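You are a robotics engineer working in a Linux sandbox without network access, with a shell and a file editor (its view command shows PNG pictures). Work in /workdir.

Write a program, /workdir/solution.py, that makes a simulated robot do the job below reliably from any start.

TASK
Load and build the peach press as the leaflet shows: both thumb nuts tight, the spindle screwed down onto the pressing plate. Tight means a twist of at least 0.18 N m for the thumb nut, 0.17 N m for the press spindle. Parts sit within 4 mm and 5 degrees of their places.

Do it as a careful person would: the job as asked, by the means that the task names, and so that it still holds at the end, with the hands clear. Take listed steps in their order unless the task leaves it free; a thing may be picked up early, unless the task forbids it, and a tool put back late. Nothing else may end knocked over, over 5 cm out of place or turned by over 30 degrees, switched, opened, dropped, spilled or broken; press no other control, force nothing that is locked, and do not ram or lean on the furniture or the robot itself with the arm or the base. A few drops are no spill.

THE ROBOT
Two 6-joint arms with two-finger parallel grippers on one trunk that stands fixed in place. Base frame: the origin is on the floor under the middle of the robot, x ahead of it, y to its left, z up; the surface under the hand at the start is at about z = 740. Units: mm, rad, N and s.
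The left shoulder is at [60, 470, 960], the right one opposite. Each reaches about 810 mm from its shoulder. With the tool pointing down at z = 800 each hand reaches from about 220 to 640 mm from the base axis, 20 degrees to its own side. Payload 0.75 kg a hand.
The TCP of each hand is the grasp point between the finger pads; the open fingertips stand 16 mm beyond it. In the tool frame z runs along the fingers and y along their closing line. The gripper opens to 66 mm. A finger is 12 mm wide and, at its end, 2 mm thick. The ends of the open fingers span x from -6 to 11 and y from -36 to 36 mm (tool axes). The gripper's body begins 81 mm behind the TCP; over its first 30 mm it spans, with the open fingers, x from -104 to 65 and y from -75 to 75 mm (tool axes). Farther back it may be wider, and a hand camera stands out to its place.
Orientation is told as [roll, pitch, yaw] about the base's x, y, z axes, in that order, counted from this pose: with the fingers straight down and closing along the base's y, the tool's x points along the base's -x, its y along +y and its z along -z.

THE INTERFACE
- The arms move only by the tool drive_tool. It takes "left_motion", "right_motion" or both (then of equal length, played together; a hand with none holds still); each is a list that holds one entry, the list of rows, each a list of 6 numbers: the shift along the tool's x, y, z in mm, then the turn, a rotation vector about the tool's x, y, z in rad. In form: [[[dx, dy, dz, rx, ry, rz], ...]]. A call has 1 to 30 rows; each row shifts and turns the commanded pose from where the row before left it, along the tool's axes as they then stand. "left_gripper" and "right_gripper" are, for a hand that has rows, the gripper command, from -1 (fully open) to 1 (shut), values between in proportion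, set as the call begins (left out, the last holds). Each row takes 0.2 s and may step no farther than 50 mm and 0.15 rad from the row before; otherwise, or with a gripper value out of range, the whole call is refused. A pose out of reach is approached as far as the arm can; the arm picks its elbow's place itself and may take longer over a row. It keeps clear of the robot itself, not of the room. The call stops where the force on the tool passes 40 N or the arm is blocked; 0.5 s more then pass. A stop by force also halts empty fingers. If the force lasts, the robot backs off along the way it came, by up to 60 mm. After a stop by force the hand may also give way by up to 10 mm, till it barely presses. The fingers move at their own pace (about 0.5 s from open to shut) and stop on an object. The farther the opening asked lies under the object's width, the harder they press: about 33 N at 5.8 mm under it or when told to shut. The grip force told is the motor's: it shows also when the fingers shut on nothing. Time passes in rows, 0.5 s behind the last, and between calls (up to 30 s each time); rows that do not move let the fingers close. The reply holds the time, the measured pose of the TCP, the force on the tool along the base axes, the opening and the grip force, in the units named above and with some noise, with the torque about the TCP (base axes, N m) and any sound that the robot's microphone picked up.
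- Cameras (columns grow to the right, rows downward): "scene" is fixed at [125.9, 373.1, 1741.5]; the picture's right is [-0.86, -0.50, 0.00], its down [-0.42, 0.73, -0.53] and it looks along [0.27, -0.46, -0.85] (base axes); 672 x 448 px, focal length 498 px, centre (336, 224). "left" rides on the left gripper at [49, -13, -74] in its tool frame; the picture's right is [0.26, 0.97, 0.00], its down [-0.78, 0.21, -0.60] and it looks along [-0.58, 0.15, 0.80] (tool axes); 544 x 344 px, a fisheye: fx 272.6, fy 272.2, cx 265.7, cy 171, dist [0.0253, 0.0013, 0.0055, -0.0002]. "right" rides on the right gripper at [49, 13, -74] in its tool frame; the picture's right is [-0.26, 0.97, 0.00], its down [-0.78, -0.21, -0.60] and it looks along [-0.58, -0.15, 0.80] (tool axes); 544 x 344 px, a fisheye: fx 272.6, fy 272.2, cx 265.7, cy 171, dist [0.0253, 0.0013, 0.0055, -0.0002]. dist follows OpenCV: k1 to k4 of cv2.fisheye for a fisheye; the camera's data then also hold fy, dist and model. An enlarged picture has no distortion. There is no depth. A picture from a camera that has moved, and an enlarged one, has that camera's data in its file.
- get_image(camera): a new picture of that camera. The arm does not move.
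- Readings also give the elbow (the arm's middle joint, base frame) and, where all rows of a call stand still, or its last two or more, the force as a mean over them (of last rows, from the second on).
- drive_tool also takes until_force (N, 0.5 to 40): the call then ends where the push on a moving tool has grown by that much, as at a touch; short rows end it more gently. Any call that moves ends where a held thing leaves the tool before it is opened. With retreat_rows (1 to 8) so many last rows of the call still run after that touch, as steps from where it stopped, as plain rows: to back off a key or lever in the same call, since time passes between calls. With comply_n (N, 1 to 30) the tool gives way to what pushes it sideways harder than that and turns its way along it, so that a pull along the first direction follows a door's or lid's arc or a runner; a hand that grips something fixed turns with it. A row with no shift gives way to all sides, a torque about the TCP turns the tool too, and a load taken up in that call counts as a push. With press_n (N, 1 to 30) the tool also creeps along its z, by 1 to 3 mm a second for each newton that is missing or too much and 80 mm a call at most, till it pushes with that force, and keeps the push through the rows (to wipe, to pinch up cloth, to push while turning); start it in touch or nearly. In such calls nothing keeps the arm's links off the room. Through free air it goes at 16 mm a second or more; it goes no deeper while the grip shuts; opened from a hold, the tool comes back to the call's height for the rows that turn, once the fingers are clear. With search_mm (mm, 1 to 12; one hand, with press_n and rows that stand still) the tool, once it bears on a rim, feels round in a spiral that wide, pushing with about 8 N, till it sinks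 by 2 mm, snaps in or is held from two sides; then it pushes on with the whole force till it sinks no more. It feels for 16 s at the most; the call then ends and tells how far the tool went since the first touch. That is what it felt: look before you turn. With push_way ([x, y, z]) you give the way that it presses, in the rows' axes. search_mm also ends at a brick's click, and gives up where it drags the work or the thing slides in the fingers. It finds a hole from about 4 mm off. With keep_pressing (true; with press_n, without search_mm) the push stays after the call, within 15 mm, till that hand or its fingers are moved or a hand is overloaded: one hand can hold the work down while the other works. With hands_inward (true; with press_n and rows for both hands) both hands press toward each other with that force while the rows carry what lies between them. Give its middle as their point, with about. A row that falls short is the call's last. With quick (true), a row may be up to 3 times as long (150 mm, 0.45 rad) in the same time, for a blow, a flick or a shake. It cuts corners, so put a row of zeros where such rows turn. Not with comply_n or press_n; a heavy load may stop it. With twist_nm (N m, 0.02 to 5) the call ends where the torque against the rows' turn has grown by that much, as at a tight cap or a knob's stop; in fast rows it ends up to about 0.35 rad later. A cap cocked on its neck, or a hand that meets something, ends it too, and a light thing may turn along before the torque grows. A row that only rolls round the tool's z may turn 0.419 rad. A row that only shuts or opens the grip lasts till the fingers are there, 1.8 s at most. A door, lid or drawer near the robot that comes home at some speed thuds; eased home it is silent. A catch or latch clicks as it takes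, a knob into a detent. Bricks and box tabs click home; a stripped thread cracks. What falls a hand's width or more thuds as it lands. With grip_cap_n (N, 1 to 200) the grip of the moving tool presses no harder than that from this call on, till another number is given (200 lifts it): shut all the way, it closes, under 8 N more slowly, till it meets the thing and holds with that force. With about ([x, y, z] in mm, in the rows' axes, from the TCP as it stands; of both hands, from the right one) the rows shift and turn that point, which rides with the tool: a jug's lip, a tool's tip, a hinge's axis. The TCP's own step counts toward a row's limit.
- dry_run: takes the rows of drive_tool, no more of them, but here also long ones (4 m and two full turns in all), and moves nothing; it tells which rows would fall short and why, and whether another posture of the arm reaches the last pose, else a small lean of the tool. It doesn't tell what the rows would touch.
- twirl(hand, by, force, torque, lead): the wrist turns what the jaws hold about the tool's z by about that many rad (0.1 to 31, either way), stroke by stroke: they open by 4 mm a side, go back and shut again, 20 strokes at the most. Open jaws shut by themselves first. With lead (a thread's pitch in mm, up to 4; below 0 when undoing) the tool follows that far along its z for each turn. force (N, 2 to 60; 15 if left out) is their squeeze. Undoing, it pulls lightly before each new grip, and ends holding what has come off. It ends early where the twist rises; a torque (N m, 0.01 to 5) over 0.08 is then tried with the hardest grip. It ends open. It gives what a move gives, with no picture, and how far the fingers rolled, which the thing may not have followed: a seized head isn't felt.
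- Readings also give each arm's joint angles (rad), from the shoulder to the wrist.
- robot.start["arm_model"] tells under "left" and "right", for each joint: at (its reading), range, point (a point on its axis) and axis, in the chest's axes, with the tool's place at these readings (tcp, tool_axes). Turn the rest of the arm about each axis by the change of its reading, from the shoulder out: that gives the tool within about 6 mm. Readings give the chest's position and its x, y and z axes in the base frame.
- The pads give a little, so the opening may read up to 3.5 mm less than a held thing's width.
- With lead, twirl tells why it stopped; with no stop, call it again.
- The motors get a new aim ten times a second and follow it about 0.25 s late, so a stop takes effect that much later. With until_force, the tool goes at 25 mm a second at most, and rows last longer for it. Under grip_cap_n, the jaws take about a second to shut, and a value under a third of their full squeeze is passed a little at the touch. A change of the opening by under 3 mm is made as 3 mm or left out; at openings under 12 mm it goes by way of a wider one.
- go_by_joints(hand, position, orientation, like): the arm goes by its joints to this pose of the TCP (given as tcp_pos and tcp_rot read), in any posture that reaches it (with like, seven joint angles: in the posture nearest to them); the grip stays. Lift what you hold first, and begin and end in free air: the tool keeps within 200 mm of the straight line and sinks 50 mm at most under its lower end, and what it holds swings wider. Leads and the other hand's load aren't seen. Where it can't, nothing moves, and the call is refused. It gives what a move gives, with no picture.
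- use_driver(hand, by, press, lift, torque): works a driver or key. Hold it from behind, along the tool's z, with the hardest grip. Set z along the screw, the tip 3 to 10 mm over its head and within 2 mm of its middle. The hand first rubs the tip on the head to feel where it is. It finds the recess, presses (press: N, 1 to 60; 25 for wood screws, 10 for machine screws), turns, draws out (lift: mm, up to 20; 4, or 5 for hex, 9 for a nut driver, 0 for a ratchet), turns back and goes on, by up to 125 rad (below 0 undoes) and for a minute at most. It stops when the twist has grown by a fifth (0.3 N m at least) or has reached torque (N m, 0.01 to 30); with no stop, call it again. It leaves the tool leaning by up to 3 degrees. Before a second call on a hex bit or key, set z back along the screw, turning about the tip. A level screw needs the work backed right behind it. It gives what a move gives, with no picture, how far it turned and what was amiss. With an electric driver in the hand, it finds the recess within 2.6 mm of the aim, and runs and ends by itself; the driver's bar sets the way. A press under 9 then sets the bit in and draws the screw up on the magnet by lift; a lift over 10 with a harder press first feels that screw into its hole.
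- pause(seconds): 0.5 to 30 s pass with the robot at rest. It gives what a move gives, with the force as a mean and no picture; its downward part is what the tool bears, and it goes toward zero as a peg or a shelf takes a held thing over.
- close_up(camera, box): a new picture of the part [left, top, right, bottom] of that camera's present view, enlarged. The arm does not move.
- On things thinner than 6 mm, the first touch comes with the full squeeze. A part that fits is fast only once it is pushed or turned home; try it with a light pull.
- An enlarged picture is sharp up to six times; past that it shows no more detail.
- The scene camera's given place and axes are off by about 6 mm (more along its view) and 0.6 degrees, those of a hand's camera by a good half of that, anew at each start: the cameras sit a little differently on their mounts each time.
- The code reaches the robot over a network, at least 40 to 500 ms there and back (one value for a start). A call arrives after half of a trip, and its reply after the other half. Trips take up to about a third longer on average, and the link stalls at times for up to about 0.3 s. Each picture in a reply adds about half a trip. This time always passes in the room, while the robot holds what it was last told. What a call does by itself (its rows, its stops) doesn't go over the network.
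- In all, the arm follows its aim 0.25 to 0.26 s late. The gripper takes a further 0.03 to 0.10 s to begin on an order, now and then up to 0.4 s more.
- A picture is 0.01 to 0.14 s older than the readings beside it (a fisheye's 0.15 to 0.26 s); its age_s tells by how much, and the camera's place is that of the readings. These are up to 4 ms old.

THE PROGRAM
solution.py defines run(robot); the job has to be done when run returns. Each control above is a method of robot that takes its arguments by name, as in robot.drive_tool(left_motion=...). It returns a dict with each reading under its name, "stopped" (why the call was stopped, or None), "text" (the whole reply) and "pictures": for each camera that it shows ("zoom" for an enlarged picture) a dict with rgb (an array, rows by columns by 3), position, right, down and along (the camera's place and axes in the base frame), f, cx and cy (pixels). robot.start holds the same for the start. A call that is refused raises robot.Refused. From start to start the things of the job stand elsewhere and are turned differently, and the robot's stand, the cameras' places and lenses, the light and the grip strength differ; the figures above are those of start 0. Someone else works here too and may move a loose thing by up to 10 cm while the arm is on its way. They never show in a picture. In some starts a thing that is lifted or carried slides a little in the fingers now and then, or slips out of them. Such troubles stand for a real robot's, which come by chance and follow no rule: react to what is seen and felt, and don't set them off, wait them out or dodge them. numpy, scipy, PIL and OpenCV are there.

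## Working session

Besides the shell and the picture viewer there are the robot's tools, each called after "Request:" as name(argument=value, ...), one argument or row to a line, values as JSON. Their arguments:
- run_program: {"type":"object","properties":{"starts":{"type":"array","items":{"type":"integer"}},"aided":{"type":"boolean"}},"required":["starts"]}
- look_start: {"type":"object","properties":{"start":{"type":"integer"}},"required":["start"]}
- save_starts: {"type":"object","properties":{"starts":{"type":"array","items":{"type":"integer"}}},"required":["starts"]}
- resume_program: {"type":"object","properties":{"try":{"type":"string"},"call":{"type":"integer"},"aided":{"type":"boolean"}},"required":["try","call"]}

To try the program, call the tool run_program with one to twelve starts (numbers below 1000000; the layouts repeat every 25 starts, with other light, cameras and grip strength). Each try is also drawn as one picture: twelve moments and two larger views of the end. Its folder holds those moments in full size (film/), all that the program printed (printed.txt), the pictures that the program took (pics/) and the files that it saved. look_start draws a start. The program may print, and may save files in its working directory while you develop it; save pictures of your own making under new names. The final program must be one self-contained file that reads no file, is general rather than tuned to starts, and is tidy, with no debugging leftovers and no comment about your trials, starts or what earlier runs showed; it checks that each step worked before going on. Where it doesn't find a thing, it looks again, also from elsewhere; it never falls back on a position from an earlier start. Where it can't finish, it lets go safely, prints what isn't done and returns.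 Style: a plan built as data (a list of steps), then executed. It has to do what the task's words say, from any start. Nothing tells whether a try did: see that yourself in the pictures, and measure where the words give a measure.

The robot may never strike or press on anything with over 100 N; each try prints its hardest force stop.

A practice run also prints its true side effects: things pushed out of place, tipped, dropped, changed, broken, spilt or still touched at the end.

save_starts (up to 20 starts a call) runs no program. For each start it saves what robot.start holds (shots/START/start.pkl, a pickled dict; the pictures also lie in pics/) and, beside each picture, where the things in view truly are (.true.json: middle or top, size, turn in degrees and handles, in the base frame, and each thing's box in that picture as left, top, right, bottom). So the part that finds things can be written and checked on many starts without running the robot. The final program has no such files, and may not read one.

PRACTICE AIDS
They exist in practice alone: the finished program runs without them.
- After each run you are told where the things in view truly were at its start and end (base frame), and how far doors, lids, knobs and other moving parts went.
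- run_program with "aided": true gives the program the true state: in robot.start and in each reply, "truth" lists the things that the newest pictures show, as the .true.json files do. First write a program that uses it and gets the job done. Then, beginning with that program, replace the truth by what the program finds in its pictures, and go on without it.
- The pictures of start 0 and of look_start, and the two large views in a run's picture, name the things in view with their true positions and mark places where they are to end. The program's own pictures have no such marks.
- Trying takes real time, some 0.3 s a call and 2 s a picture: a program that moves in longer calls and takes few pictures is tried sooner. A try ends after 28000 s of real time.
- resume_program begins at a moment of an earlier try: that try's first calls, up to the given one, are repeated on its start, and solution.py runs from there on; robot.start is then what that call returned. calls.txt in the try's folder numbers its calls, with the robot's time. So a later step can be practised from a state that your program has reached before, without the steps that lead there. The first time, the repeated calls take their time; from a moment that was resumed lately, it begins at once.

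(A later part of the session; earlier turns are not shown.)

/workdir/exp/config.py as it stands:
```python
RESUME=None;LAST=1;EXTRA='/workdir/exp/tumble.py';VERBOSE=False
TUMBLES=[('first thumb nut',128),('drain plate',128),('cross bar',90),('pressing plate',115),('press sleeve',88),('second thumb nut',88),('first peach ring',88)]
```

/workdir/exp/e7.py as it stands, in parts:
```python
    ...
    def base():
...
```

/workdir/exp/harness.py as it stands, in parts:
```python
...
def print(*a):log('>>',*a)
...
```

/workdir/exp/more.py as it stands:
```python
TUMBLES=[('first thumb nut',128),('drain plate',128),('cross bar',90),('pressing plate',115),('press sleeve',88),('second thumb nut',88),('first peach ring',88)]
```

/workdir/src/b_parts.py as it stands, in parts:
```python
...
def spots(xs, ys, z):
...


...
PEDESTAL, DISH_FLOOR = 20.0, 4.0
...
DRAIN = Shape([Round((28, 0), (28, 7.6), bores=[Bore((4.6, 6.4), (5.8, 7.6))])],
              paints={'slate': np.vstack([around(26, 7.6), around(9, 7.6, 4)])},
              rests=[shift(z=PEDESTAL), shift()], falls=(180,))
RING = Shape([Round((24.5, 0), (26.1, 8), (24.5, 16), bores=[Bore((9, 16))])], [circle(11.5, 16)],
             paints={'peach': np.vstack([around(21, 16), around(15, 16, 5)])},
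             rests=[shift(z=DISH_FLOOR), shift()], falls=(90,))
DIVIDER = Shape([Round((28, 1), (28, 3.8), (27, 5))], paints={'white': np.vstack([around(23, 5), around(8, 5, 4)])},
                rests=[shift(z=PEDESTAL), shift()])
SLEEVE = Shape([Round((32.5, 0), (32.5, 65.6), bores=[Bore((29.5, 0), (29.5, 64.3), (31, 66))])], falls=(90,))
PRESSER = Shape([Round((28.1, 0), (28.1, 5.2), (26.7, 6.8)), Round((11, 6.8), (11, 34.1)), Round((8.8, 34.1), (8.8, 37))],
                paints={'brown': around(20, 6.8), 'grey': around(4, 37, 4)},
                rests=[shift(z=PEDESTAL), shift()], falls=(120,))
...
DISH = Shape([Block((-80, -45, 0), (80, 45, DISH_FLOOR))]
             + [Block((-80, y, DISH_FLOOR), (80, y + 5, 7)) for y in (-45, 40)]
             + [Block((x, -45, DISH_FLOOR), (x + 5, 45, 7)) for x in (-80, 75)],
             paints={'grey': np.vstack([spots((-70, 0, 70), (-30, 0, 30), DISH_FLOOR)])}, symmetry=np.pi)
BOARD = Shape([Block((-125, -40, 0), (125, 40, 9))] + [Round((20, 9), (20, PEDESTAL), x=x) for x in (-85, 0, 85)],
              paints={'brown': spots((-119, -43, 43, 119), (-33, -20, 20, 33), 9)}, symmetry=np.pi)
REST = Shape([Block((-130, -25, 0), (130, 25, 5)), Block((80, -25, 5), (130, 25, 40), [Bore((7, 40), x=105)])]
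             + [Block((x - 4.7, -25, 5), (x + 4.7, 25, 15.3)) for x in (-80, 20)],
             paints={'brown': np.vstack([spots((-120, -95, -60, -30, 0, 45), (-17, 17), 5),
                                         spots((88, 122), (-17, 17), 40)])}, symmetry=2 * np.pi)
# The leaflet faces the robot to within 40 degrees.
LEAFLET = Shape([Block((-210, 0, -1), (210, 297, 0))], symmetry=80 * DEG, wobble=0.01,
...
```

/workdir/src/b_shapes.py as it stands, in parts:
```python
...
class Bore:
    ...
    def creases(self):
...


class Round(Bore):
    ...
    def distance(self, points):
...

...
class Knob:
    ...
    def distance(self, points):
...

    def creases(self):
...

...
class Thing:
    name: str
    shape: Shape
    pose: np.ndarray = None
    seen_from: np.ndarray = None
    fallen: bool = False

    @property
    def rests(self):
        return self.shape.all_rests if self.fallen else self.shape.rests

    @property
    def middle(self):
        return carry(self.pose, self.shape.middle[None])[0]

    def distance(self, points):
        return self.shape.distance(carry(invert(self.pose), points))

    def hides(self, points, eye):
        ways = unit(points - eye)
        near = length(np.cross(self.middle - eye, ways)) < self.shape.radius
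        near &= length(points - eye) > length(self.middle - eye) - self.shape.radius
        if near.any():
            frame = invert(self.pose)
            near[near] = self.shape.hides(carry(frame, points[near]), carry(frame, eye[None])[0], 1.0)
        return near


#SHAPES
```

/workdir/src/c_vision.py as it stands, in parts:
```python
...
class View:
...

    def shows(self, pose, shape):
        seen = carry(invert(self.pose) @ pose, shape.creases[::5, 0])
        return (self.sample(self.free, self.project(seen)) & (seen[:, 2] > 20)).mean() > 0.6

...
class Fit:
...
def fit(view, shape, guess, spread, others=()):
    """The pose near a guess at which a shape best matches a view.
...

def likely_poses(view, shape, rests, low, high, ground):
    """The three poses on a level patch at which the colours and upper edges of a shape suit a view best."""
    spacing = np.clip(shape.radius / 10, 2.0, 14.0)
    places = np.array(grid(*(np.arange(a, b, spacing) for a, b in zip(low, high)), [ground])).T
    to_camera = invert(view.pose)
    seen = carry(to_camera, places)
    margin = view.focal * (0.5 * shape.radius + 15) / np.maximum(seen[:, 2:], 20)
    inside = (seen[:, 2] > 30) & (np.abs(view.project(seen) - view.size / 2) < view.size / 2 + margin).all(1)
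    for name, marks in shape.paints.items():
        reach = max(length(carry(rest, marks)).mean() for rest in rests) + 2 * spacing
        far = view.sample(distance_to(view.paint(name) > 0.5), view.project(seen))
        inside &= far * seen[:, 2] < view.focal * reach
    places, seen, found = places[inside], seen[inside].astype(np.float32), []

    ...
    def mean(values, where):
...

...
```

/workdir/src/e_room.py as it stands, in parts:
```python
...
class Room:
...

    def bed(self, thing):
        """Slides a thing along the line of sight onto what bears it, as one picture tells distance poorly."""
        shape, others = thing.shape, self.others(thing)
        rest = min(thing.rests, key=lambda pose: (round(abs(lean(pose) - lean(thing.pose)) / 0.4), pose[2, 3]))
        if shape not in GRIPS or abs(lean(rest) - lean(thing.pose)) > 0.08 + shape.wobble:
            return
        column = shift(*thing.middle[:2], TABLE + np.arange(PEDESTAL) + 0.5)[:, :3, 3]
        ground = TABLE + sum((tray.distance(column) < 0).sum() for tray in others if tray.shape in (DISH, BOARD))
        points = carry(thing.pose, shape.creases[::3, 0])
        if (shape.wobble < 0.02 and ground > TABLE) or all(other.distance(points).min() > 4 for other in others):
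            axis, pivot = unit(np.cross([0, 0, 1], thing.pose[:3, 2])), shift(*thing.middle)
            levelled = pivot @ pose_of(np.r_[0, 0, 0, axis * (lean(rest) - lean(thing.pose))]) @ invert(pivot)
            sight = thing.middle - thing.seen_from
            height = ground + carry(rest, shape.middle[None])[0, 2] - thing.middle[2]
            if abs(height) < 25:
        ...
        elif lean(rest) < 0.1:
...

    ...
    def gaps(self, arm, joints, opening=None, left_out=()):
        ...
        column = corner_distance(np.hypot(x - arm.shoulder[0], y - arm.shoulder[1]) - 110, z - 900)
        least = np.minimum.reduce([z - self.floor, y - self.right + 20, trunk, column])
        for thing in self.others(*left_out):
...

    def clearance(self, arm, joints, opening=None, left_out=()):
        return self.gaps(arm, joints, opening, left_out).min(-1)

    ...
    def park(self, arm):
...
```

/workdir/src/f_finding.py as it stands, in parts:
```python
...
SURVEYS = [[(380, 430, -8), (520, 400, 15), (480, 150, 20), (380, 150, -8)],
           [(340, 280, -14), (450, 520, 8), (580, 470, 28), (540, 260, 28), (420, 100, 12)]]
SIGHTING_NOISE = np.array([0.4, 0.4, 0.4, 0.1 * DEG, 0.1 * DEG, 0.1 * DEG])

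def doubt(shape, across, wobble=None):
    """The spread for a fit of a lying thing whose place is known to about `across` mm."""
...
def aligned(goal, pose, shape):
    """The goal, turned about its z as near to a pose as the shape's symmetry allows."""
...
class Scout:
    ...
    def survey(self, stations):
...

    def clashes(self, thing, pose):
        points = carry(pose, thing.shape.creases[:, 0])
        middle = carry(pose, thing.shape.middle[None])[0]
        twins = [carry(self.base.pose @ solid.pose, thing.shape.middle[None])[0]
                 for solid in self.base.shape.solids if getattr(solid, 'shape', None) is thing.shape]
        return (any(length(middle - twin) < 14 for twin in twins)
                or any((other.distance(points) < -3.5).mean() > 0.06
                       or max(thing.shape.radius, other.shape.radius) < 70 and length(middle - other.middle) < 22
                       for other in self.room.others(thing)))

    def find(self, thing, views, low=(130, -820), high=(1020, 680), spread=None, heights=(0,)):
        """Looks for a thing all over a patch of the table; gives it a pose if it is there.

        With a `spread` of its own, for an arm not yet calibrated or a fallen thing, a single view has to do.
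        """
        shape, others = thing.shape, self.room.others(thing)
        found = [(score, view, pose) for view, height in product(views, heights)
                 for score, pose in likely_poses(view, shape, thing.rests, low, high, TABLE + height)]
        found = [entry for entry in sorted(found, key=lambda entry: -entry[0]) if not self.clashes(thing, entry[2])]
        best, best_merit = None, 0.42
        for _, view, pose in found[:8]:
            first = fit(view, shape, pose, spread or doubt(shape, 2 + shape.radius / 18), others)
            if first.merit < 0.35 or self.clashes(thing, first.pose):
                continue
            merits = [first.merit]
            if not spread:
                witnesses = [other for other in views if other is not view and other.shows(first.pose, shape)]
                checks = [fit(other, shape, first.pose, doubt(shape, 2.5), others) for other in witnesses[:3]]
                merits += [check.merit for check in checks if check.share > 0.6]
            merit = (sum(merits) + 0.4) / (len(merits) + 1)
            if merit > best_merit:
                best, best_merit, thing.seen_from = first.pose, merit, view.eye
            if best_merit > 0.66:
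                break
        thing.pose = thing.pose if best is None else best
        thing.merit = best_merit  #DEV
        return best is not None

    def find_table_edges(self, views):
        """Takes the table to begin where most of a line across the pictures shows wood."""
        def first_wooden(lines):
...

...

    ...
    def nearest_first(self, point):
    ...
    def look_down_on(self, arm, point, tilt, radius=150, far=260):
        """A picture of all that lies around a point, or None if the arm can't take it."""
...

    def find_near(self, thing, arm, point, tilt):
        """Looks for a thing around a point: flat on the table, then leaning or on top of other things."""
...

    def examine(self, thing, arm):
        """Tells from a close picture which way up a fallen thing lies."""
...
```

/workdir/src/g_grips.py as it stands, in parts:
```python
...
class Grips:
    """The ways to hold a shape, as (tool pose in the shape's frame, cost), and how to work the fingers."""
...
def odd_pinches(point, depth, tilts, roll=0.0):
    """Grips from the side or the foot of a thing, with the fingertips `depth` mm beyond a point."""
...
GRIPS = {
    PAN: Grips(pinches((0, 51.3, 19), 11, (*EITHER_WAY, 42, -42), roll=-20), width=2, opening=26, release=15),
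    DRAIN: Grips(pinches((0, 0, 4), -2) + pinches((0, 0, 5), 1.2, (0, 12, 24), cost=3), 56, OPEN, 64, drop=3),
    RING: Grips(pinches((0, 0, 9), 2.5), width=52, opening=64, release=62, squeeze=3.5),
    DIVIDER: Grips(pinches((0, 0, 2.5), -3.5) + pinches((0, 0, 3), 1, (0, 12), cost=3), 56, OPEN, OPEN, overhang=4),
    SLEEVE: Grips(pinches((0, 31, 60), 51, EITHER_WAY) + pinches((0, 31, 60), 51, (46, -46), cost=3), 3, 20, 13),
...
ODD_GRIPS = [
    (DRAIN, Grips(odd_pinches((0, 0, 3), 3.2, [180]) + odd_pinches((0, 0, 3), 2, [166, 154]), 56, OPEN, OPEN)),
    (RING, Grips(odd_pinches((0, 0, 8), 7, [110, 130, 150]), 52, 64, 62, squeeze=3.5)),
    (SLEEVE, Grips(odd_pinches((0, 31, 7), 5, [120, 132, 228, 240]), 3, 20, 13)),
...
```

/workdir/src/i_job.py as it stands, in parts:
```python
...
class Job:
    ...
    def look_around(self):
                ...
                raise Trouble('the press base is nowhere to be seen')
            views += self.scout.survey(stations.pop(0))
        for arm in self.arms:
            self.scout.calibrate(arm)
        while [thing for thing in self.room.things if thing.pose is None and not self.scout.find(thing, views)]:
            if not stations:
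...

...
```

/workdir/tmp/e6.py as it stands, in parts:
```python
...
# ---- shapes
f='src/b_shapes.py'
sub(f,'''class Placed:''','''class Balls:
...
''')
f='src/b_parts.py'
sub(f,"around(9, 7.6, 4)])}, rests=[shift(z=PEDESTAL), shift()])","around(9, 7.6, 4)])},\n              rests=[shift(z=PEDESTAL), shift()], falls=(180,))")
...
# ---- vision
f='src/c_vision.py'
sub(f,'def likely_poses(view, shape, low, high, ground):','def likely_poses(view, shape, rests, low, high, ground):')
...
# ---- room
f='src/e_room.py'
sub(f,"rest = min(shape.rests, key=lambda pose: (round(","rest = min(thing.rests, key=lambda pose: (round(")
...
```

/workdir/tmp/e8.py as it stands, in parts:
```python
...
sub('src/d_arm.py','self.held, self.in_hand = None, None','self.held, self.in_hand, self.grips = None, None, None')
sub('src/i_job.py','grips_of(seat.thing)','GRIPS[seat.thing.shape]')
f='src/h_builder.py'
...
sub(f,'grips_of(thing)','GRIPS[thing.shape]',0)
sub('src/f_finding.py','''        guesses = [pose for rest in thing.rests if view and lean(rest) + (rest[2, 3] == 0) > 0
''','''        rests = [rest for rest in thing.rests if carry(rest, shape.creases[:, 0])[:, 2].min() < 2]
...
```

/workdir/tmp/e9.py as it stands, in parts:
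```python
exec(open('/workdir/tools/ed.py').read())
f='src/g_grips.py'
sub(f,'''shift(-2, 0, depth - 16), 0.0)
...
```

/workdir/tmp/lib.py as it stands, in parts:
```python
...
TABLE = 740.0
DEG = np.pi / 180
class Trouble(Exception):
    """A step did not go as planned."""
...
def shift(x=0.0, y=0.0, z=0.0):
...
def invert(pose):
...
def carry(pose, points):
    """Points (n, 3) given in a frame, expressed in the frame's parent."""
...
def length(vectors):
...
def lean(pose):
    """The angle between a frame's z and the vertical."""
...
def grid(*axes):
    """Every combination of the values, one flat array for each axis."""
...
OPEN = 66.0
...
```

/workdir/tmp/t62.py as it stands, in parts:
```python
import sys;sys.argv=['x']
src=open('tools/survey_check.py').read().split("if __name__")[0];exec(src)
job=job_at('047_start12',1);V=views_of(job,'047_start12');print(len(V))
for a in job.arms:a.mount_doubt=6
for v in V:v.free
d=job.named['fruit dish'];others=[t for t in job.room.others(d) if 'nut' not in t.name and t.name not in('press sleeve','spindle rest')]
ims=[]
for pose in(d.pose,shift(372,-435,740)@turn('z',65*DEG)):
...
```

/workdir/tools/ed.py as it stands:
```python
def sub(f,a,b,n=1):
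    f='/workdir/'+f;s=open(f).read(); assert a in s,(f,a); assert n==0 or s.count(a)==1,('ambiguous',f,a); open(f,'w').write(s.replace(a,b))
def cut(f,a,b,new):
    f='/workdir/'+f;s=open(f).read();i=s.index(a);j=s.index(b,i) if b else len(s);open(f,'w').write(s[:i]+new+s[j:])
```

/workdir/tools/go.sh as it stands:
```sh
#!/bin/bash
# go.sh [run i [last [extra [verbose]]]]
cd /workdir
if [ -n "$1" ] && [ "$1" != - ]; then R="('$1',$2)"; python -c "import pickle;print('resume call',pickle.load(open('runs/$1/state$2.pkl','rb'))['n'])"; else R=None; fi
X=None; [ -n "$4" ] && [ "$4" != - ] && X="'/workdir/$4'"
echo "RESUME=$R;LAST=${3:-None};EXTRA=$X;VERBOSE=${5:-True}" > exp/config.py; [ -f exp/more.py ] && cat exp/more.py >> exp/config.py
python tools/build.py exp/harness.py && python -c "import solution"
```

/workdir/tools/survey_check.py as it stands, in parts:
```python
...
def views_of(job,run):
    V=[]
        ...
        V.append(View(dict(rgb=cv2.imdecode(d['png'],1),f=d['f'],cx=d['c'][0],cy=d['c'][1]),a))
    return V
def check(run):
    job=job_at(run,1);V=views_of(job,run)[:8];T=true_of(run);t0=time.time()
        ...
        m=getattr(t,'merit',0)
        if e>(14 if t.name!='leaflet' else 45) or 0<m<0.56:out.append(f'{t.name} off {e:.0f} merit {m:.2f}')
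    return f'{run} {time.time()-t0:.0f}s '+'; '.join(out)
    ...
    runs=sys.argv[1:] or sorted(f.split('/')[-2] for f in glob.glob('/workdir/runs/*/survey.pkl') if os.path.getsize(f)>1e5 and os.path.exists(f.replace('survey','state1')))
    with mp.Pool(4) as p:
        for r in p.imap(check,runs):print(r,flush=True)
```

View /workdir/tmp/m.png

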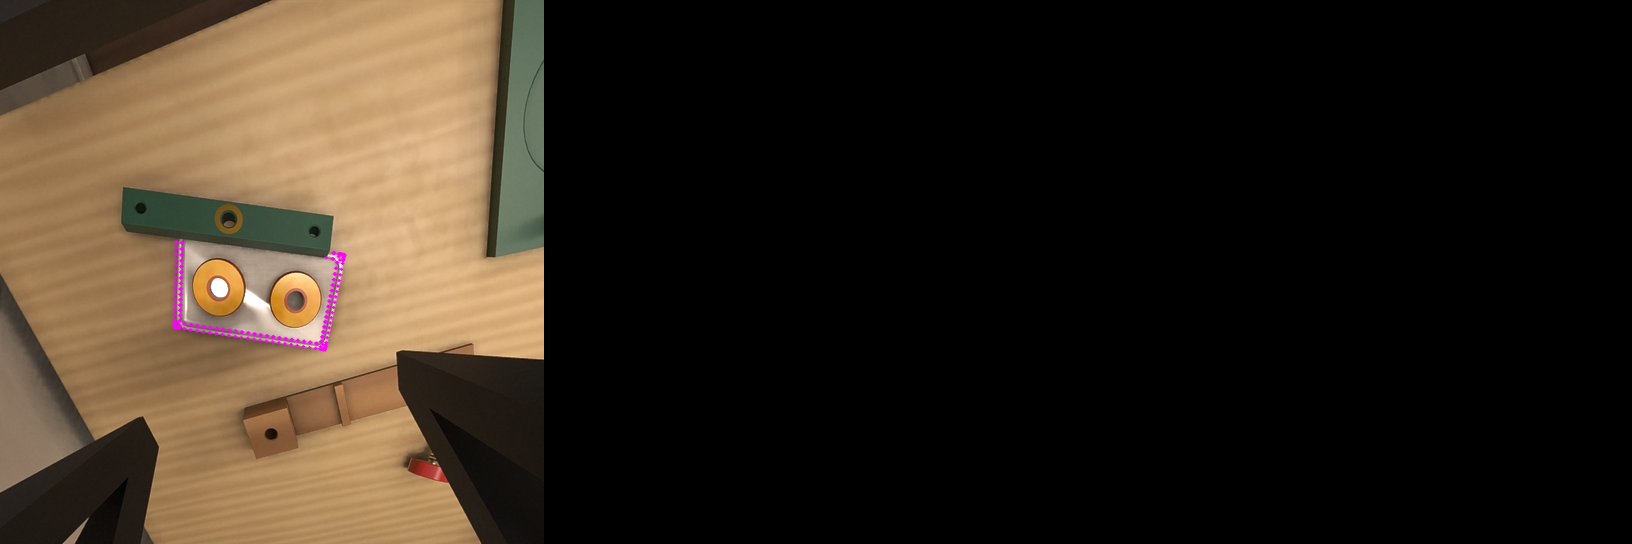

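```bash
cd /workdir; python - <<'E'
import sys;sys.path.insert(0,'tools')
from ed import *
# likely_poses takes places
cut('src/c_vision.py','def likely_poses(','    to_camera = invert(view.pose)\n    seen = carry(to_camera, places)','''def search_spacing(shape):
    return np.clip(shape.radius / 10, 2.0, 14.0)


def patch(shape, low, high, ground):
    """The places at which to try a shape on a level rectangle."""
    return np.array(grid(*(np.arange(a, b, search_spacing(shape)) for a, b in zip(low, high)), [ground])).T


def likely_poses(view, shape, rests, places):
    """The three poses at these places in which the colours and upper edges of a shape suit a view best."""
    spacing = search_spacing(shape)
''')
sub('src/b_shapes.py','''    @property
    def middle(self):
        return carry(self.pose, self.shape.middle[None])[0]
''','''    @property
    def bare_rests(self):
        """The rests in which it touches the very surface that it lies on."""
        return [rest for rest in self.rests if carry(rest, self.shape.creases[:, 0])[:, 2].min() < 2]

    @property
    def middle(self):
        return carry(self.pose, self.shape.middle[None])[0]
''')
sub('src/b_shapes.py','''        return near


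#SHAPES''','''        return near


def gap_to(things, points, reach):
    """How far each point is from the nearest of the things, as far as that is within `reach`."""
    least = np.full(points.shape[:-1], np.inf)
    for thing in things:
        near = length(points - thing.middle) < thing.shape.radius + reach
        if near.any():
            least[near] = np.minimum(least[near], thing.distance(points[near]))
    return least


#SHAPES''')
cut('src/e_room.py','        least = np.minimum.reduce([z - self.floor','    def clearance','''        things = gap_to(self.others(*left_out), centres, radii + 30)
        least = np.minimum.reduce([z - self.floor, y - self.right + 20, trunk, column, things])
        return np.minimum(least - radii, 30.0)

''')
sub('src/e_room.py','''    def bed(self, thing):''','''    def resting_places(self, thing, low, high, raised):
        """The places in a rectangle where a thing could lie: on the table beside the other parts, or on top of things."""
        places, others = patch(thing.shape, low, high, TABLE), self.others(thing)
        margin = 0.3 * min(thing.shape.radius, 30)
        if raised:
            levels = spots([0], [0], 0) + np.arange(150, 0, -4)[:, None] * [0, 0, 1]
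            borne = gap_to(others, places[:, None] + levels, margin) < margin
            return (places + levels[borne.argmax(1)] - [0, 0, margin - 2])[borne.any(1)]
        parts = [other for other in others if thing.shape in GRIPS and other.shape not in (DISH, BOARD, REST)]
        return places[gap_to(parts, places + [0, 0, 8], margin) > margin]

    def bears(self, thing, pose):
        """Whether a thing in a pose touches the table or another thing."""
        points = carry(pose, thing.shape.creases[:, 0])
        return min(points[:, 2].min() - TABLE, gap_to(self.others(thing), points, 6).min()) < 6

    def bed(self, thing):''')
f='src/f_finding.py'
sub(f,'''SIGHTING_NOISE =''','''WHOLE_TABLE = (130, -820), (1020, 680)
LOADS = {DISH: (RING,), BOARD: (DRAIN, DIVIDER, PRESSER)}
SIGHTING_NOISE =''')
cut(f,'    def clashes(','    def find_table_edges','''    def clashes(self, thing, pose):
        """Whether a thing in a pose would be where another is."""
        points = carry(pose, thing.shape.creases[:, 0])
        middle = carry(pose, thing.shape.middle[None])[0]
        depth = 3.5 if thing.shape in GRIPS else 7.0
        twins = [carry(self.base.pose @ solid.pose, thing.shape.middle[None])[0]
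                 for solid in self.base.shape.solids if getattr(solid, 'shape', None) is thing.shape]
        return (any(length(middle - twin) < 14 for twin in twins)
                or any((other.distance(points) < -depth).mean() > 0.06
                       or max(thing.shape.radius, other.shape.radius) < 70 and length(middle - other.middle) < 22
                       for other in self.room.others(thing)))

    def find(self, thing, views, area=WHOLE_TABLE, spread=None, raised=False):
        """Looks for a thing all over an area, on the table or `raised` on others; gives it a pose if it is there.

        With a `spread` of its own, for an arm not yet calibrated or a fallen thing, a single view has to do.
        """
        shape, others = thing.shape, self.room.others(thing)
        places, rests = self.room.resting_places(thing, *area, raised), thing.bare_rests if raised else thing.rests
        found = [(score, view, pose) for view in views for score, pose in likely_poses(view, shape, rests, places)]
        found = [entry for entry in sorted(found, key=lambda entry: -entry[0])
                 if raised or not self.clashes(thing, entry[2])]
        best, best_merit = None, 0.42
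        for _, view, pose in found[:8]:
            first = fit(view, shape, pose, spread or doubt(shape, 2 + shape.radius / 18), others)
            if (first.merit < 0.35 or first.share < 0.4 or self.clashes(thing, first.pose)
                    or raised and not self.room.bears(thing, first.pose)):
                continue
            merits = [first.merit]
            if not spread:
                witnesses = [other for other in views if other is not view and other.shows(first.pose, shape)]
                checks = [fit(other, shape, first.pose, doubt(shape, 2.5), others) for other in witnesses[:3]]
                merits += [check.merit for check in checks if check.share > 0.6]
            merit = (sum(merits) + 0.4) / (len(merits) + 1)
            if merit > best_merit:
                best, best_merit, thing.seen_from = first.pose, merit, view.eye
            if best_merit > 0.66:
                break
        thing.pose = thing.pose if best is None else best
        thing.merit = best_merit  #DEV
        return best is not None

    def find_all(self, views):
        """Looks for the things that have no pose yet, a tray first under its load; gives those still missing."""
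        for thing in self.room.things:
            loads = [other.middle[:2] for other in self.room.others() if other.shape in LOADS.get(thing.shape, ())]
            for area in [(load - 110, load + 110) for load in loads] + [WHOLE_TABLE]:
                if thing.pose is None:
                    self.find(thing, views, area)
        return [thing for thing in self.room.things if thing.pose is None]

''')
cut(f,'    def find_near(',None,'''    def examine(self, thing):
        """Tells from a close picture which way up a fallen thing lies; False if it is not there after all."""
        shape, others, middle = thing.shape, self.room.others(thing), thing.middle
        view = self.look_down_on(self.nearest_first(middle)[0], middle, 0, shape.radius + 25, 130 + shape.radius)
        if view is None:
            return True
        ground = max(carry(thing.pose, shape.creases[:, 0])[:, 2].min() - 3, TABLE)
        places = patch(shape, middle[:2] - 30, middle[:2] + 30, ground)
        guesses = [pose for rest in thing.bare_rests for _, pose in likely_poses(view, shape, [rest], places)[:2]]
        fits = [fit(view, shape, guess, [3, 3, 4, 0.12, 0.12, 0.12], others) for guess in guesses + [thing.pose]]
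        best = max(fits, key=lambda seen: seen.near_merit + 0.03 * np.cos(lean(seen.pose)))
        if best.near_merit > 0.45:
            thing.pose, thing.seen_from = best.pose, view.eye
        return best.near_merit > 0.45

    def finds(self, thing):
        """Tells for each of ever wider ways to look for a thing whether it was found so."""
        point = np.r_[thing.middle[:2], TABLE]
        arm, near, leaning = self.nearest_first(point)[0], (point[:2] - 230, point[:2] + 230), [4, 4, 6, 0.2, 0.2, 0.1]
        views = []
        for tilt, radius, far in ((0, 150, 260), (20 * DEG, 260, 360)):
            views += filter(None, [self.look_down_on(arm, point, tilt, radius, far)])
            yield self.find(thing, views[-1:], near)
        for raised in (True, False) if thing.shape in GRIPS else ():
            yield self.find(thing, views, near, leaning, raised)
        for stations in SURVEYS:
            self.room.park(arm)
            yield self.find(thing, self.survey(stations))

    def search(self, thing, lost=True):
        """Looks for a thing that is not where it was: around that place first, then all over the table."""
        if lost:
            print(f'{thing.name}: looking for it again')
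        last_pose = thing.pose
        self.room.floor += 70
        try:
            if not any(found and (not thing.fallen or self.examine(thing)) for found in self.finds(thing)):
                thing.pose = last_pose
                raise Trouble(f'the {thing.name} is nowhere to be seen')
        finally:
            self.room.floor -= 70
        if thing.shape.symmetry == np.pi and not thing.fallen:
            thing.pose = aligned(thing.pose, last_pose, thing.shape)
        self.room.bed(thing)
''')
cut('src/i_job.py',"        while [thing for thing in self.room.things if thing.pose is None","            views += self.scout.survey(stations.pop(0))\n        for thing in self.room.things:\n            self.room.bed",'''        while missing := self.scout.find_all(views):
            if not stations:
                raise Trouble('not found: ' + ', '.join(thing.name for thing in missing))
''')
sub('src/b_parts.py',"rests=[shift(z=PEDESTAL), shift()], falls=(180,))","rests=[shift(z=PEDESTAL), shift()])")
sub('src/g_grips.py',"    (DRAIN, Grips(odd_pinches((0, 0, 3), 3.2, [180]) + odd_pinches((0, 0, 3), 2, [166, 154]), 56, OPEN, OPEN)),\n","")
sub('tools/survey_check.py',"    return V\n","    for a in job.arms:a.mount_doubt=6\n    for v in V:v.free\n    return V\n")
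sub('tools/survey_check.py',"mp.Pool(4)","mp.Pool(2)")
sub('tools/survey_check.py',"0<m<0.56","0<m<0.52")
E
python --version; time python tools/survey_check.py
```

```text
Python 3.13.15
016_start0 43s first thumb nut off 185 merit 0.70
037_start0 43s first thumb nut off 183 merit 0.70
043_start10 49s plate board MISSING
043_start2 49s drain plate off 16 merit 0.57; divider plate off 19 merit 0.66; pressing plate off 18 merit 0.51; plate board MISSING
043_start3 35s 
043_start4 44s press spindle off 8 merit 0.48; plate board MISSING
043_start9 46s plate board MISSING
045_start1 37s plate board off 3 merit 0.49
045_start2 44s drain plate off 16 merit 0.57; divider plate off 18 merit 0.68; pressing plate off 19 merit 0.52; plate board MISSING
045_start6 44s plate board off 66 merit 0.43
046_start1 41s plate board MISSING
046_start10 46s plate board MISSING
046_start3 46s plate board MISSING
046_start4 43s press spindle off 3 merit 0.51; divider plate off 15 merit 0.66; plate board MISSING
046_start5 43s press spindle off 3 merit 0.51; plate board MISSING
046_start6 37s 
046_start7 46s drain plate off 22 merit 0.53; pressing plate off 17 merit 0.53; plate board MISSING
046_start8 47s drain plate off 29 merit 0.60; divider plate off 28 merit 0.73; pressing plate off 26 merit 0.60; plate board MISSING; press sleeve off 14 merit 0.59
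047_start11 43s press spindle off 11 merit 0.51; divider plate off 17 merit 0.73; pressing plate off 16 merit 0.55; plate board MISSING
047_start12 45s drain plate off 17 merit 0.63; plate board MISSING
047_start13 37s plate board MISSING
047_start14 47s pressing plate off 15 merit 0.65; plate board MISSING
real	8m7.812s
user	15m38.743s
sys	0m5.145s
```

```bash
cd /workdir; python - <<'E'
import sys;sys.path.insert(0,'tools')
from ed import *
sub('src/f_finding.py',"if (first.merit < 0.35 or first.share < 0.4 or self.clashes(thing, first.pose)","if (first.merit < 0.35 or not view.shows(first.pose, shape, 0.45) or self.clashes(thing, first.pose)")
sub('src/c_vision.py',"def shows(self, pose, shape):","def shows(self, pose, shape, share=0.6):")
sub('src/c_vision.py',"(seen[:, 2] > 20)).mean() > 0.6","(seen[:, 2] > 20)).mean() > share")
E
time python tools/survey_check.py
```

```text
016_start0 43s first peach ring off 3 merit 0.51; second peach ring off 3 merit 0.48; first thumb nut off 185 merit 0.70
037_start0 43s first peach ring off 3 merit 0.48; second peach ring MISSING; first thumb nut off 183 merit 0.70
043_start10 40s leaflet MISSING
043_start2 42s leaflet MISSING; pressing plate off 6 merit 0.51; plate board off 9 merit 0.51
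043_start3 36s leaflet MISSING
043_start4 33s leaflet MISSING; press spindle off 8 merit 0.48; plate board off 2 merit 0.50
043_start9 41s leaflet MISSING
045_start1 38s leaflet MISSING; plate board off 3 merit 0.49
045_start2 43s leaflet MISSING; pressing plate off 8 merit 0.52; plate board off 8 merit 0.49
045_start6 45s leaflet MISSING
046_start1 37s leaflet MISSING
046_start10 44s leaflet MISSING
046_start3 42s leaflet MISSING
046_start4 40s leaflet MISSING; press spindle off 3 merit 0.51; plate board off 5 merit 0.50
046_start5 43s press spindle off 3 merit 0.51; plate board off 3 merit 0.50
046_start6 42s leaflet MISSING
046_start7 41s 
046_start8 43s drain plate off 17 merit 0.60; divider plate off 18 merit 0.73; pressing plate off 16 merit 0.60; press sleeve off 14 merit 0.59
047_start11 40s leaflet MISSING; press spindle off 11 merit 0.51
047_start12 41s 
047_start13 34s leaflet MISSING
047_start14 47s plate board off 6 merit 0.51
real	7m44.570s
user	14m44.450s
sys	0m5.245s
```

```bash
cd /workdir; python - <<'E'
import sys;sys.path.insert(0,'tools')
from ed import *
sub('src/f_finding.py',"""            if (first.merit < 0.35 or not view.shows(first.pose, shape, 0.45) or self.clashes(thing, first.pose)
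                    or raised and not self.room.bears(thing, first.pose)):""","""            if (first.merit < 0.35 or self.clashes(thing, first.pose)
                    or shape in TRAYS and not view.shows(first.pose, shape, 0.45)
                    or raised and not self.room.bears(thing, first.pose)):""")
sub('src/e_room.py',"other.shape not in (DISH, BOARD, REST)]","other.shape not in TRAYS]")
sub('src/b_parts.py',"# The leaflet faces","TRAYS = (DISH, BOARD, REST)\n# The leaflet faces")
E
time python tools/survey_check.py 037_start0 043_start10 047_start12 046_start8; echo "" > exp/more.py; tools/go.sh - - None - False; cat exp/config.py
```

```text
037_start0 40s first thumb nut off 183 merit 0.70
043_start10 41s 
047_start12 36s 
046_start8 37s drain plate off 17 merit 0.60; divider plate off 18 merit 0.73; pressing plate off 16 merit 0.60; press sleeve off 14 merit 0.59
RESUME=None;LAST=None;EXTRA=None;VERBOSE=False

real	1m18.894s
user	2m31.013s
sys	0m2.253s
```

Request:
run_program(
  starts=[11,12,13,14,15,16,17,19],
  aided=true,
)

```text
start 11: the program ran to its end; ended at 511 s after 273 calls; force stops 0; side effects: none; picture: runs/048_start11/film.png
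truly, at the start (base frame, mm): press base middle [572.0, -145.0, 811.0], turned -104.0 degrees; juice pan middle [411.0, 76.0, 753.0], turned -161.0 degrees; drain plate middle [568.0, 116.0, 764.0], turned -104.0 degrees; press sleeve middle [503.0, 360.0, 773.0], turned -75.0 degrees; peach ring middle [378.0, -381.0, 752.0], turned -98.0 degrees; divider plate middle [589.0, 199.0, 762.0], turned -104.0 degrees; peach ring middle [368.0, -456.0, 752.0], turned -98.0 degrees; pressing plate middle [547.0, 34.0, 779.0], turned -104.0 degrees; cross bar middle [399.0, -272.0, 753.0], turned -77.0 degrees; thumb nut middle [433.0, -92.0, 748.0], turned -147.0 degrees; thumb nut middle [361.0, -571.0, 748.0], turned 7.0 degrees; press spindle middle [457.0, -575.0, 756.0], turned -48.0 degrees; fruit dish middle [373.0, -419.0, 744.0], turned -98.0 degrees; spindle rest middle [557.0, -410.0, 760.0], turned -90.0 degrees; plate board middle [568.0, 116.0, 750.0], turned -104.0 degrees
truly, at the end (base frame, mm): press base middle [352.0, -131.0, 811.0], turned -169.0 degrees; juice pan middle [411.0, 76.0, 753.0], turned -161.0 degrees; drain plate middle [568.0, 116.0, 764.0], turned -104.0 degrees; press sleeve middle [503.0, 360.0, 773.0], turned -75.0 degrees; peach ring middle [378.0, -381.0, 752.0], turned -98.0 degrees; divider plate middle [589.0, 199.0, 762.0], turned -104.0 degrees; peach ring middle [368.0, -456.0, 752.0], turned -98.0 degrees; pressing plate middle [547.0, 34.0, 779.0], turned -104.0 degrees; cross bar middle [605.0, -613.0, 748.0], turned 179.0 degrees; thumb nut middle [293.0, -21.0, 748.0], turned -142.0 degrees; press spindle middle [457.0, -575.0, 756.0], turned -48.0 degrees; fruit dish middle [373.0, -419.0, 744.0], turned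 -98.0 degrees; plate board middle [568.0, 116.0, 750.0], turned -104.0 degrees
FAILED 1 PicklingError("Can't pickle <class '<run_path>.Grips'>: import of module '<run_path>' failed")

start 12: the program ran to its end; ended at 208 s after 122 calls; force stops 0; side effects: none; picture: runs/048_start12/film.png
truly, at the start (base frame, mm): press base middle [308.0, -139.0, 811.0], turned 175.0 degrees; juice pan middle [352.0, 47.0, 753.0], turned -5.0 degrees; drain plate middle [581.0, 259.0, 764.0], turned -89.0 degrees; press sleeve middle [297.0, 332.0, 773.0], turned 2.0 degrees; peach ring middle [385.0, -404.0, 752.0], turned -115.0 degrees; divider plate middle [579.0, 344.0, 762.0], turned -89.0 degrees; peach ring middle [353.0, -473.0, 752.0], turned -115.0 degrees; pressing plate middle [582.0, 174.0, 779.0], turned -89.0 degrees; cross bar middle [306.0, -446.0, 753.0], turned 67.0 degrees; thumb nut middle [542.0, -40.0, 748.0], turned -129.0 degrees; thumb nut middle [618.0, -93.0, 748.0], turned -64.0 degrees; press spindle middle [589.0, -280.0, 756.0], turned 148.0 degrees; plate board middle [581.0, 259.0, 750.0], turned -89.0 degrees; fruit dish middle [369.0, -438.0, 744.0], turned -115.0 degrees
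truly, at the end (base frame, mm): press base middle [308.0, -139.0, 811.0], turned 175.0 degrees; juice pan middle [309.0, -140.0, 765.0], turned 10.0 degrees; drain plate middle [581.0, 259.0, 764.0], turned -89.0 degrees; press sleeve middle [297.0, 332.0, 773.0], turned 2.0 degrees; peach ring middle [385.0, -404.0, 752.0], turned -115.0 degrees; divider plate middle [579.0, 344.0, 762.0], turned -89.0 degrees; peach ring middle [353.0, -473.0, 752.0], turned -115.0 degrees; pressing plate middle [582.0, 174.0, 779.0], turned -89.0 degrees; cross bar middle [306.0, -446.0, 753.0], turned 67.0 degrees; thumb nut middle [542.0, -40.0, 748.0], turned -129.0 degrees; thumb nut middle [618.0, -93.0, 748.0], turned -64.0 degrees; press spindle middle [589.0, -280.0, 756.0], turned 148.0 degrees; fruit dish middle [369.0, -438.0, 744.0], turned -115.0 degrees; spindle rest middle [507.0, -360.0, 760.0], turned -90.0 degrees; plate board middle [581.0, 259.0, 750.0], turned -89.0 degrees
FAILED 2 PicklingError("Can't pickle <class '<run_path>.Grips'>: import of module '<run_path>' failed")

start 13: the program ran to its end; ended at 313 s after 181 calls; force stops 0; side effects: none; picture: runs/048_start13/film.png
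truly, at the start (base frame, mm): press base middle [402.0, 21.0, 811.0], turned -167.0 degrees; juice pan middle [375.0, 265.0, 753.0], turned 115.0 degrees; drain plate middle [579.0, 219.0, 764.0], turned -86.0 degrees; press sleeve middle [381.0, 401.0, 773.0], turned -90.0 degrees; peach ring middle [306.0, -286.0, 752.0], turned -95.0 degrees; divider plate middle [574.0, 304.0, 762.0], turned -86.0 degrees; peach ring middle [300.0, -362.0, 752.0], turned -95.0 degrees; pressing plate middle [585.0, 135.0, 779.0], turned -86.0 degrees; cross bar middle [624.0, -294.0, 758.0], turned 159.0 degrees; thumb nut middle [508.0, -108.0, 748.0], turned 40.0 degrees; thumb nut middle [461.0, -290.0, 748.0], turned -56.0 degrees; press spindle middle [308.0, -488.0, 756.0], turned -32.0 degrees; plate board middle [579.0, 219.0, 750.0], turned -86.0 degrees; fruit dish middle [303.0, -324.0, 744.0], turned -95.0 degrees
truly, at the end (base frame, mm): press base middle [358.0, -82.0, 811.0], turned 159.0 degrees; juice pan middle [375.0, 265.0, 753.0], turned 115.0 degrees; drain plate middle [579.0, 219.0, 764.0], turned -86.0 degrees; press sleeve middle [381.0, 401.0, 773.0], turned -90.0 degrees; peach ring middle [306.0, -286.0, 752.0], turned -95.0 degrees; divider plate middle [574.0, 304.0, 762.0], turned -86.0 degrees; peach ring middle [300.0, -362.0, 752.0], turned -95.0 degrees; pressing plate middle [585.0, 135.0, 779.0], turned -86.0 degrees; cross bar middle [624.0, -294.0, 758.0], turned 159.0 degrees; thumb nut middle [503.0, -167.0, 748.0], turned 25.0 degrees; thumb nut middle [461.0, -290.0, 748.0], turned -56.0 degrees; press spindle middle [308.0, -488.0, 756.0], turned -32.0 degrees; fruit dish middle [303.0, -324.0, 744.0], turned -95.0 degrees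; spindle rest middle [603.0, -241.0, 760.0], turned -84.0 degrees; plate board middle [579.0, 219.0, 750.0], turned -86.0 degrees
FAILED 1 PicklingError("Can't pickle <class '<run_path>.Grips'>: import of module '<run_path>' failed")

start 14: the program ran to its end; ended at 292 s after 157 calls; force stops 0; side effects: none; picture: runs/048_start14/film.png
truly, at the start (base frame, mm): press base middle [551.0, -25.0, 811.0], turned -112.0 degrees; juice pan middle [346.0, 168.0, 753.0], turned 134.0 degrees; drain plate middle [532.0, 307.0, 764.0], turned -93.0 degrees; press sleeve middle [335.0, 333.0, 773.0], turned -101.0 degrees; peach ring middle [337.0, -272.0, 752.0], turned -90.0 degrees; divider plate middle [536.0, 392.0, 762.0], turned -93.0 degrees; peach ring middle [337.0, -348.0, 752.0], turned -90.0 degrees; pressing plate middle [528.0, 223.0, 779.0], turned -93.0 degrees; cross bar middle [435.0, -370.0, 748.0], turned -77.0 degrees; thumb nut middle [322.0, -453.0, 748.0], turned -42.0 degrees; thumb nut middle [253.0, -322.0, 748.0], turned -33.0 degrees; press spindle middle [624.0, -290.0, 771.0], turned 117.0 degrees; fruit dish middle [337.0, -310.0, 744.0], turned -90.0 degrees; spindle rest middle [612.0, -332.0, 760.0], turned -93.0 degrees; plate board middle [532.0, 307.0, 750.0], turned -93.0 degrees
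truly, at the end (base frame, mm): press base middle [373.0, -69.0, 811.0], turned -42.0 degrees; juice pan middle [373.0, -69.0, 765.0], turned -140.0 degrees; drain plate middle [532.0, 307.0, 764.0], turned -93.0 degrees; press sleeve middle [335.0, 333.0, 773.0], turned -101.0 degrees; peach ring middle [337.0, -272.0, 752.0], turned -90.0 degrees; divider plate middle [536.0, 392.0, 762.0], turned -93.0 degrees; peach ring middle [337.0, -348.0, 752.0], turned -90.0 degrees; pressing plate middle [528.0, 223.0, 779.0], turned -93.0 degrees; cross bar middle [435.0, -370.0, 748.0], turned -77.0 degrees; thumb nut middle [322.0, -453.0, 748.0], turned -42.0 degrees; thumb nut middle [253.0, -322.0, 748.0], turned -33.0 degrees; press spindle middle [624.0, -290.0, 771.0], turned 117.0 degrees; fruit dish middle [337.0, -310.0, 744.0], turned -90.0 degrees; plate board middle [532.0, 307.0, 750.0], turned -93.0 degrees; leaflet middle [805.0, -18.0, 873.0], turned -86.0 degrees; spindle rest middle [612.0, -332.0, 760.0], turned -93.0 degrees
FAILED 2 PicklingError("Can't pickle <class '<run_path>.Grips'>: import of module '<run_path>' failed")

start 15: the program ran to its end; ended at 238 s after 120 calls; force stops 0; side effects: none; picture: runs/048_start15/film.png
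truly, at the start (base frame, mm): press base middle [432.0, -6.0, 811.0], turned -39.0 degrees; juice pan middle [263.0, 205.0, 753.0], turned 179.0 degrees; drain plate middle [448.0, 267.0, 764.0], turned -88.0 degrees; press sleeve middle [308.0, 387.0, 773.0], turned -177.0 degrees; peach ring middle [247.0, -241.0, 752.0], turned -103.0 degrees; divider plate middle [444.0, 352.0, 762.0], turned -88.0 degrees; peach ring middle [229.0, -315.0, 752.0], turned -103.0 degrees; pressing plate middle [451.0, 182.0, 779.0], turned -88.0 degrees; cross bar middle [303.0, -423.0, 748.0], turned 163.0 degrees; thumb nut middle [277.0, -123.0, 748.0], turned 104.0 degrees; thumb nut middle [363.0, -387.0, 748.0], turned 84.0 degrees; press spindle middle [705.0, -362.0, 756.0], turned -14.0 degrees; plate board middle [448.0, 267.0, 750.0], turned -88.0 degrees; fruit dish middle [238.0, -278.0, 744.0], turned -103.0 degrees; leaflet middle [692.0, 65.0, 873.0], turned -84.0 degrees; spindle rest middle [457.0, -310.0, 760.0], turned -90.0 degrees
truly, at the end (base frame, mm): press base middle [432.0, -6.0, 811.0], turned -39.0 degrees; juice pan middle [263.0, 205.0, 753.0], turned 179.0 degrees; drain plate middle [448.0, 267.0, 764.0], turned -88.0 degrees; press sleeve middle [308.0, 387.0, 773.0], turned -177.0 degrees; peach ring middle [247.0, -241.0, 752.0], turned -103.0 degrees; divider plate middle [444.0, 352.0, 762.0], turned -88.0 degrees; peach ring middle [229.0, -315.0, 752.0], turned -103.0 degrees; pressing plate middle [451.0, 182.0, 779.0], turned -88.0 degrees; cross bar middle [303.0, -423.0, 748.0], turned 163.0 degrees; thumb nut middle [277.0, -123.0, 748.0], turned 104.0 degrees; thumb nut middle [363.0, -387.0, 748.0], turned 84.0 degrees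; press spindle middle [705.0, -362.0, 756.0], turned -14.0 degrees; spindle rest middle [457.0, -310.0, 760.0], turned -90.0 degrees; plate board middle [448.0, 267.0, 750.0], turned -88.0 degrees; fruit dish middle [238.0, -278.0, 744.0], turned -103.0 degrees
FAILED 0 Trouble('not found: second thumb nut')

start 16: the program ran to its end; ended at 255 s after 140 calls; force stops 0; side effects: none; picture: runs/048_start16/film.png
truly, at the start (base frame, mm): press base middle [489.0, -26.0, 811.0], turned 81.0 degrees; juice pan middle [414.0, 207.0, 753.0], turned 25.0 degrees; drain plate middle [598.0, 315.0, 764.0], turned -118.0 degrees; press sleeve middle [397.0, 402.0, 773.0], turned -177.0 degrees; peach ring middle [319.0, -261.0, 752.0], turned -105.0 degrees; divider plate middle [638.0, 391.0, 762.0], turned -118.0 degrees; peach ring middle [300.0, -335.0, 752.0], turned -105.0 degrees; pressing plate middle [559.0, 240.0, 779.0], turned -118.0 degrees; cross bar middle [348.0, -391.0, 752.0], turned 52.0 degrees; thumb nut middle [363.0, -75.0, 748.0], turned -122.0 degrees; thumb nut middle [611.0, 50.0, 748.0], turned 153.0 degrees; press spindle middle [657.0, -380.0, 756.0], turned 7.0 degrees; fruit dish middle [310.0, -298.0, 744.0], turned -105.0 degrees; plate board middle [598.0, 315.0, 750.0], turned -118.0 degrees; spindle rest middle [557.0, -310.0, 760.0], turned -90.0 degrees
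truly, at the end (base frame, mm): press base middle [355.0, -41.0, 811.0], turned 133.0 degrees; juice pan middle [414.0, 207.0, 753.0], turned 25.0 degrees; drain plate middle [598.0, 315.0, 764.0], turned -118.0 degrees; press sleeve middle [397.0, 402.0, 773.0], turned -177.0 degrees; peach ring middle [319.0, -261.0, 752.0], turned -105.0 degrees; divider plate middle [638.0, 391.0, 762.0], turned -118.0 degrees; peach ring middle [300.0, -335.0, 752.0], turned -105.0 degrees; pressing plate middle [559.0, 240.0, 779.0], turned -118.0 degrees; cross bar middle [348.0, -391.0, 752.0], turned 52.0 degrees; thumb nut middle [430.0, -238.0, 748.0], turned -124.0 degrees; thumb nut middle [611.0, 50.0, 748.0], turned 153.0 degrees; press spindle middle [657.0, -380.0, 756.0], turned 7.0 degrees; fruit dish middle [310.0, -298.0, 744.0], turned -105.0 degrees; plate board middle [598.0, 315.0, 750.0], turned -118.0 degrees; spindle rest middle [557.0, -310.0, 760.0], turned -90.0 degrees
FAILED 1 PicklingError("Can't pickle <class '<run_path>.Grips'>: import of module '<run_path>' failed")

start 17: the program ran to its end; ended at 308 s after 185 calls; force stops 0; side effects: none; picture: runs/048_start17/film.png
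truly, at the start (base frame, mm): press base middle [543.0, -23.0, 811.0], turned 104.0 degrees; juice pan middle [300.0, 84.0, 753.0], turned -47.0 degrees; drain plate middle [504.0, 235.0, 764.0], turned -93.0 degrees; press sleeve middle [401.0, 383.0, 773.0], turned 174.0 degrees; peach ring middle [268.0, -359.0, 752.0], turned -79.0 degrees; divider plate middle [508.0, 320.0, 762.0], turned -93.0 degrees; peach ring middle [283.0, -433.0, 752.0], turned -79.0 degrees; pressing plate middle [500.0, 150.0, 779.0], turned -93.0 degrees; cross bar middle [513.0, -335.0, 758.0], turned -169.0 degrees; thumb nut middle [309.0, -147.0, 748.0], turned 90.0 degrees; thumb nut middle [375.0, -127.0, 748.0], turned 161.0 degrees; press spindle middle [666.0, -518.0, 756.0], turned -134.0 degrees; fruit dish middle [276.0, -396.0, 744.0], turned -79.0 degrees; spindle rest middle [434.0, -400.0, 760.0], turned -100.0 degrees; plate board middle [504.0, 235.0, 750.0], turned -93.0 degrees
truly, at the end (base frame, mm): press base middle [342.0, -134.0, 811.0], turned 35.0 degrees; juice pan middle [300.0, 84.0, 753.0], turned -47.0 degrees; drain plate middle [504.0, 235.0, 764.0], turned -93.0 degrees; press sleeve middle [401.0, 383.0, 773.0], turned 174.0 degrees; peach ring middle [268.0, -359.0, 752.0], turned -79.0 degrees; divider plate middle [508.0, 320.0, 762.0], turned -93.0 degrees; peach ring middle [283.0, -433.0, 752.0], turned -79.0 degrees; pressing plate middle [500.0, 150.0, 779.0], turned -93.0 degrees; cross bar middle [513.0, -335.0, 758.0], turned -169.0 degrees; thumb nut middle [228.0, -39.0, 748.0], turned 140.0 degrees; thumb nut middle [364.0, -284.0, 748.0], turned 145.0 degrees; press spindle middle [666.0, -518.0, 756.0], turned -134.0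 degrees; fruit dish middle [276.0, -396.0, 744.0], turned -79.0 degrees; spindle rest middle [434.0, -400.0, 760.0], turned -100.0 degrees; plate board middle [504.0, 235.0, 750.0], turned -93.0 degrees
FAILED 1 PicklingError("Can't pickle <class '<run_path>.Grips'>: import of module '<run_path>' failed")

start 19: the program ran to its end; ended at 289 s after 136 calls; force stops 0; side effects: none; picture: runs/048_start19/film.png
truly, at the start (base frame, mm): press base middle [406.0, 2.0, 811.0], turned -37.0 degrees; juice pan middle [372.0, 234.0, 753.0], turned -98.0 degrees; drain plate middle [582.0, 307.0, 764.0], turned -69.0 degrees; press sleeve middle [339.0, 391.0, 773.0], turned -137.0 degrees; peach ring middle [401.0, -172.0, 752.0], turned -86.0 degrees; divider plate middle [551.0, 386.0, 762.0], turned -69.0 degrees; peach ring middle [406.0, -248.0, 752.0], turned -86.0 degrees; pressing plate middle [612.0, 227.0, 779.0], turned -69.0 degrees; cross bar middle [658.0, -95.0, 748.0], turned 119.0 degrees; thumb nut middle [627.0, -174.0, 748.0], turned 70.0 degrees; thumb nut middle [446.0, -343.0, 748.0], turned 50.0 degrees; press spindle middle [741.0, -304.0, 756.0], turned -42.0 degrees; fruit dish middle [404.0, -210.0, 744.0], turned -86.0 degrees; spindle rest middle [544.0, -289.0, 760.0], turned -100.0 degrees
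truly, at the end (base frame, mm): press base middle [348.0, 116.0, 811.0], turned -59.0 degrees; juice pan middle [425.0, 287.0, 753.0], turned -84.0 degrees; drain plate middle [582.0, 307.0, 764.0], turned -69.0 degrees; press sleeve middle [339.0, 391.0, 773.0], turned -137.0 degrees; peach ring middle [401.0, -172.0, 752.0], turned -86.0 degrees; divider plate middle [551.0, 386.0, 762.0], turned -69.0 degrees; peach ring middle [406.0, -248.0, 752.0], turned -86.0 degrees; pressing plate middle [612.0, 227.0, 779.0], turned -69.0 degrees; cross bar middle [658.0, -95.0, 748.0], turned 119.0 degrees; thumb nut middle [627.0, -174.0, 748.0], turned 70.0 degrees; thumb nut middle [446.0, -343.0, 748.0], turned 50.0 degrees; press spindle middle [741.0, -304.0, 756.0], turned -42.0 degrees; plate board middle [582.0, 307.0, 750.0], turned -69.0 degrees; spindle rest middle [544.0, -289.0, 760.0], turned -100.0 degrees; fruit dish middle [404.0, -210.0, 744.0], turned -86.0 degrees
FAILED 1 PicklingError("Can't pickle <class '<run_path>.Grips'>: import of module '<run_path>' failed")
```

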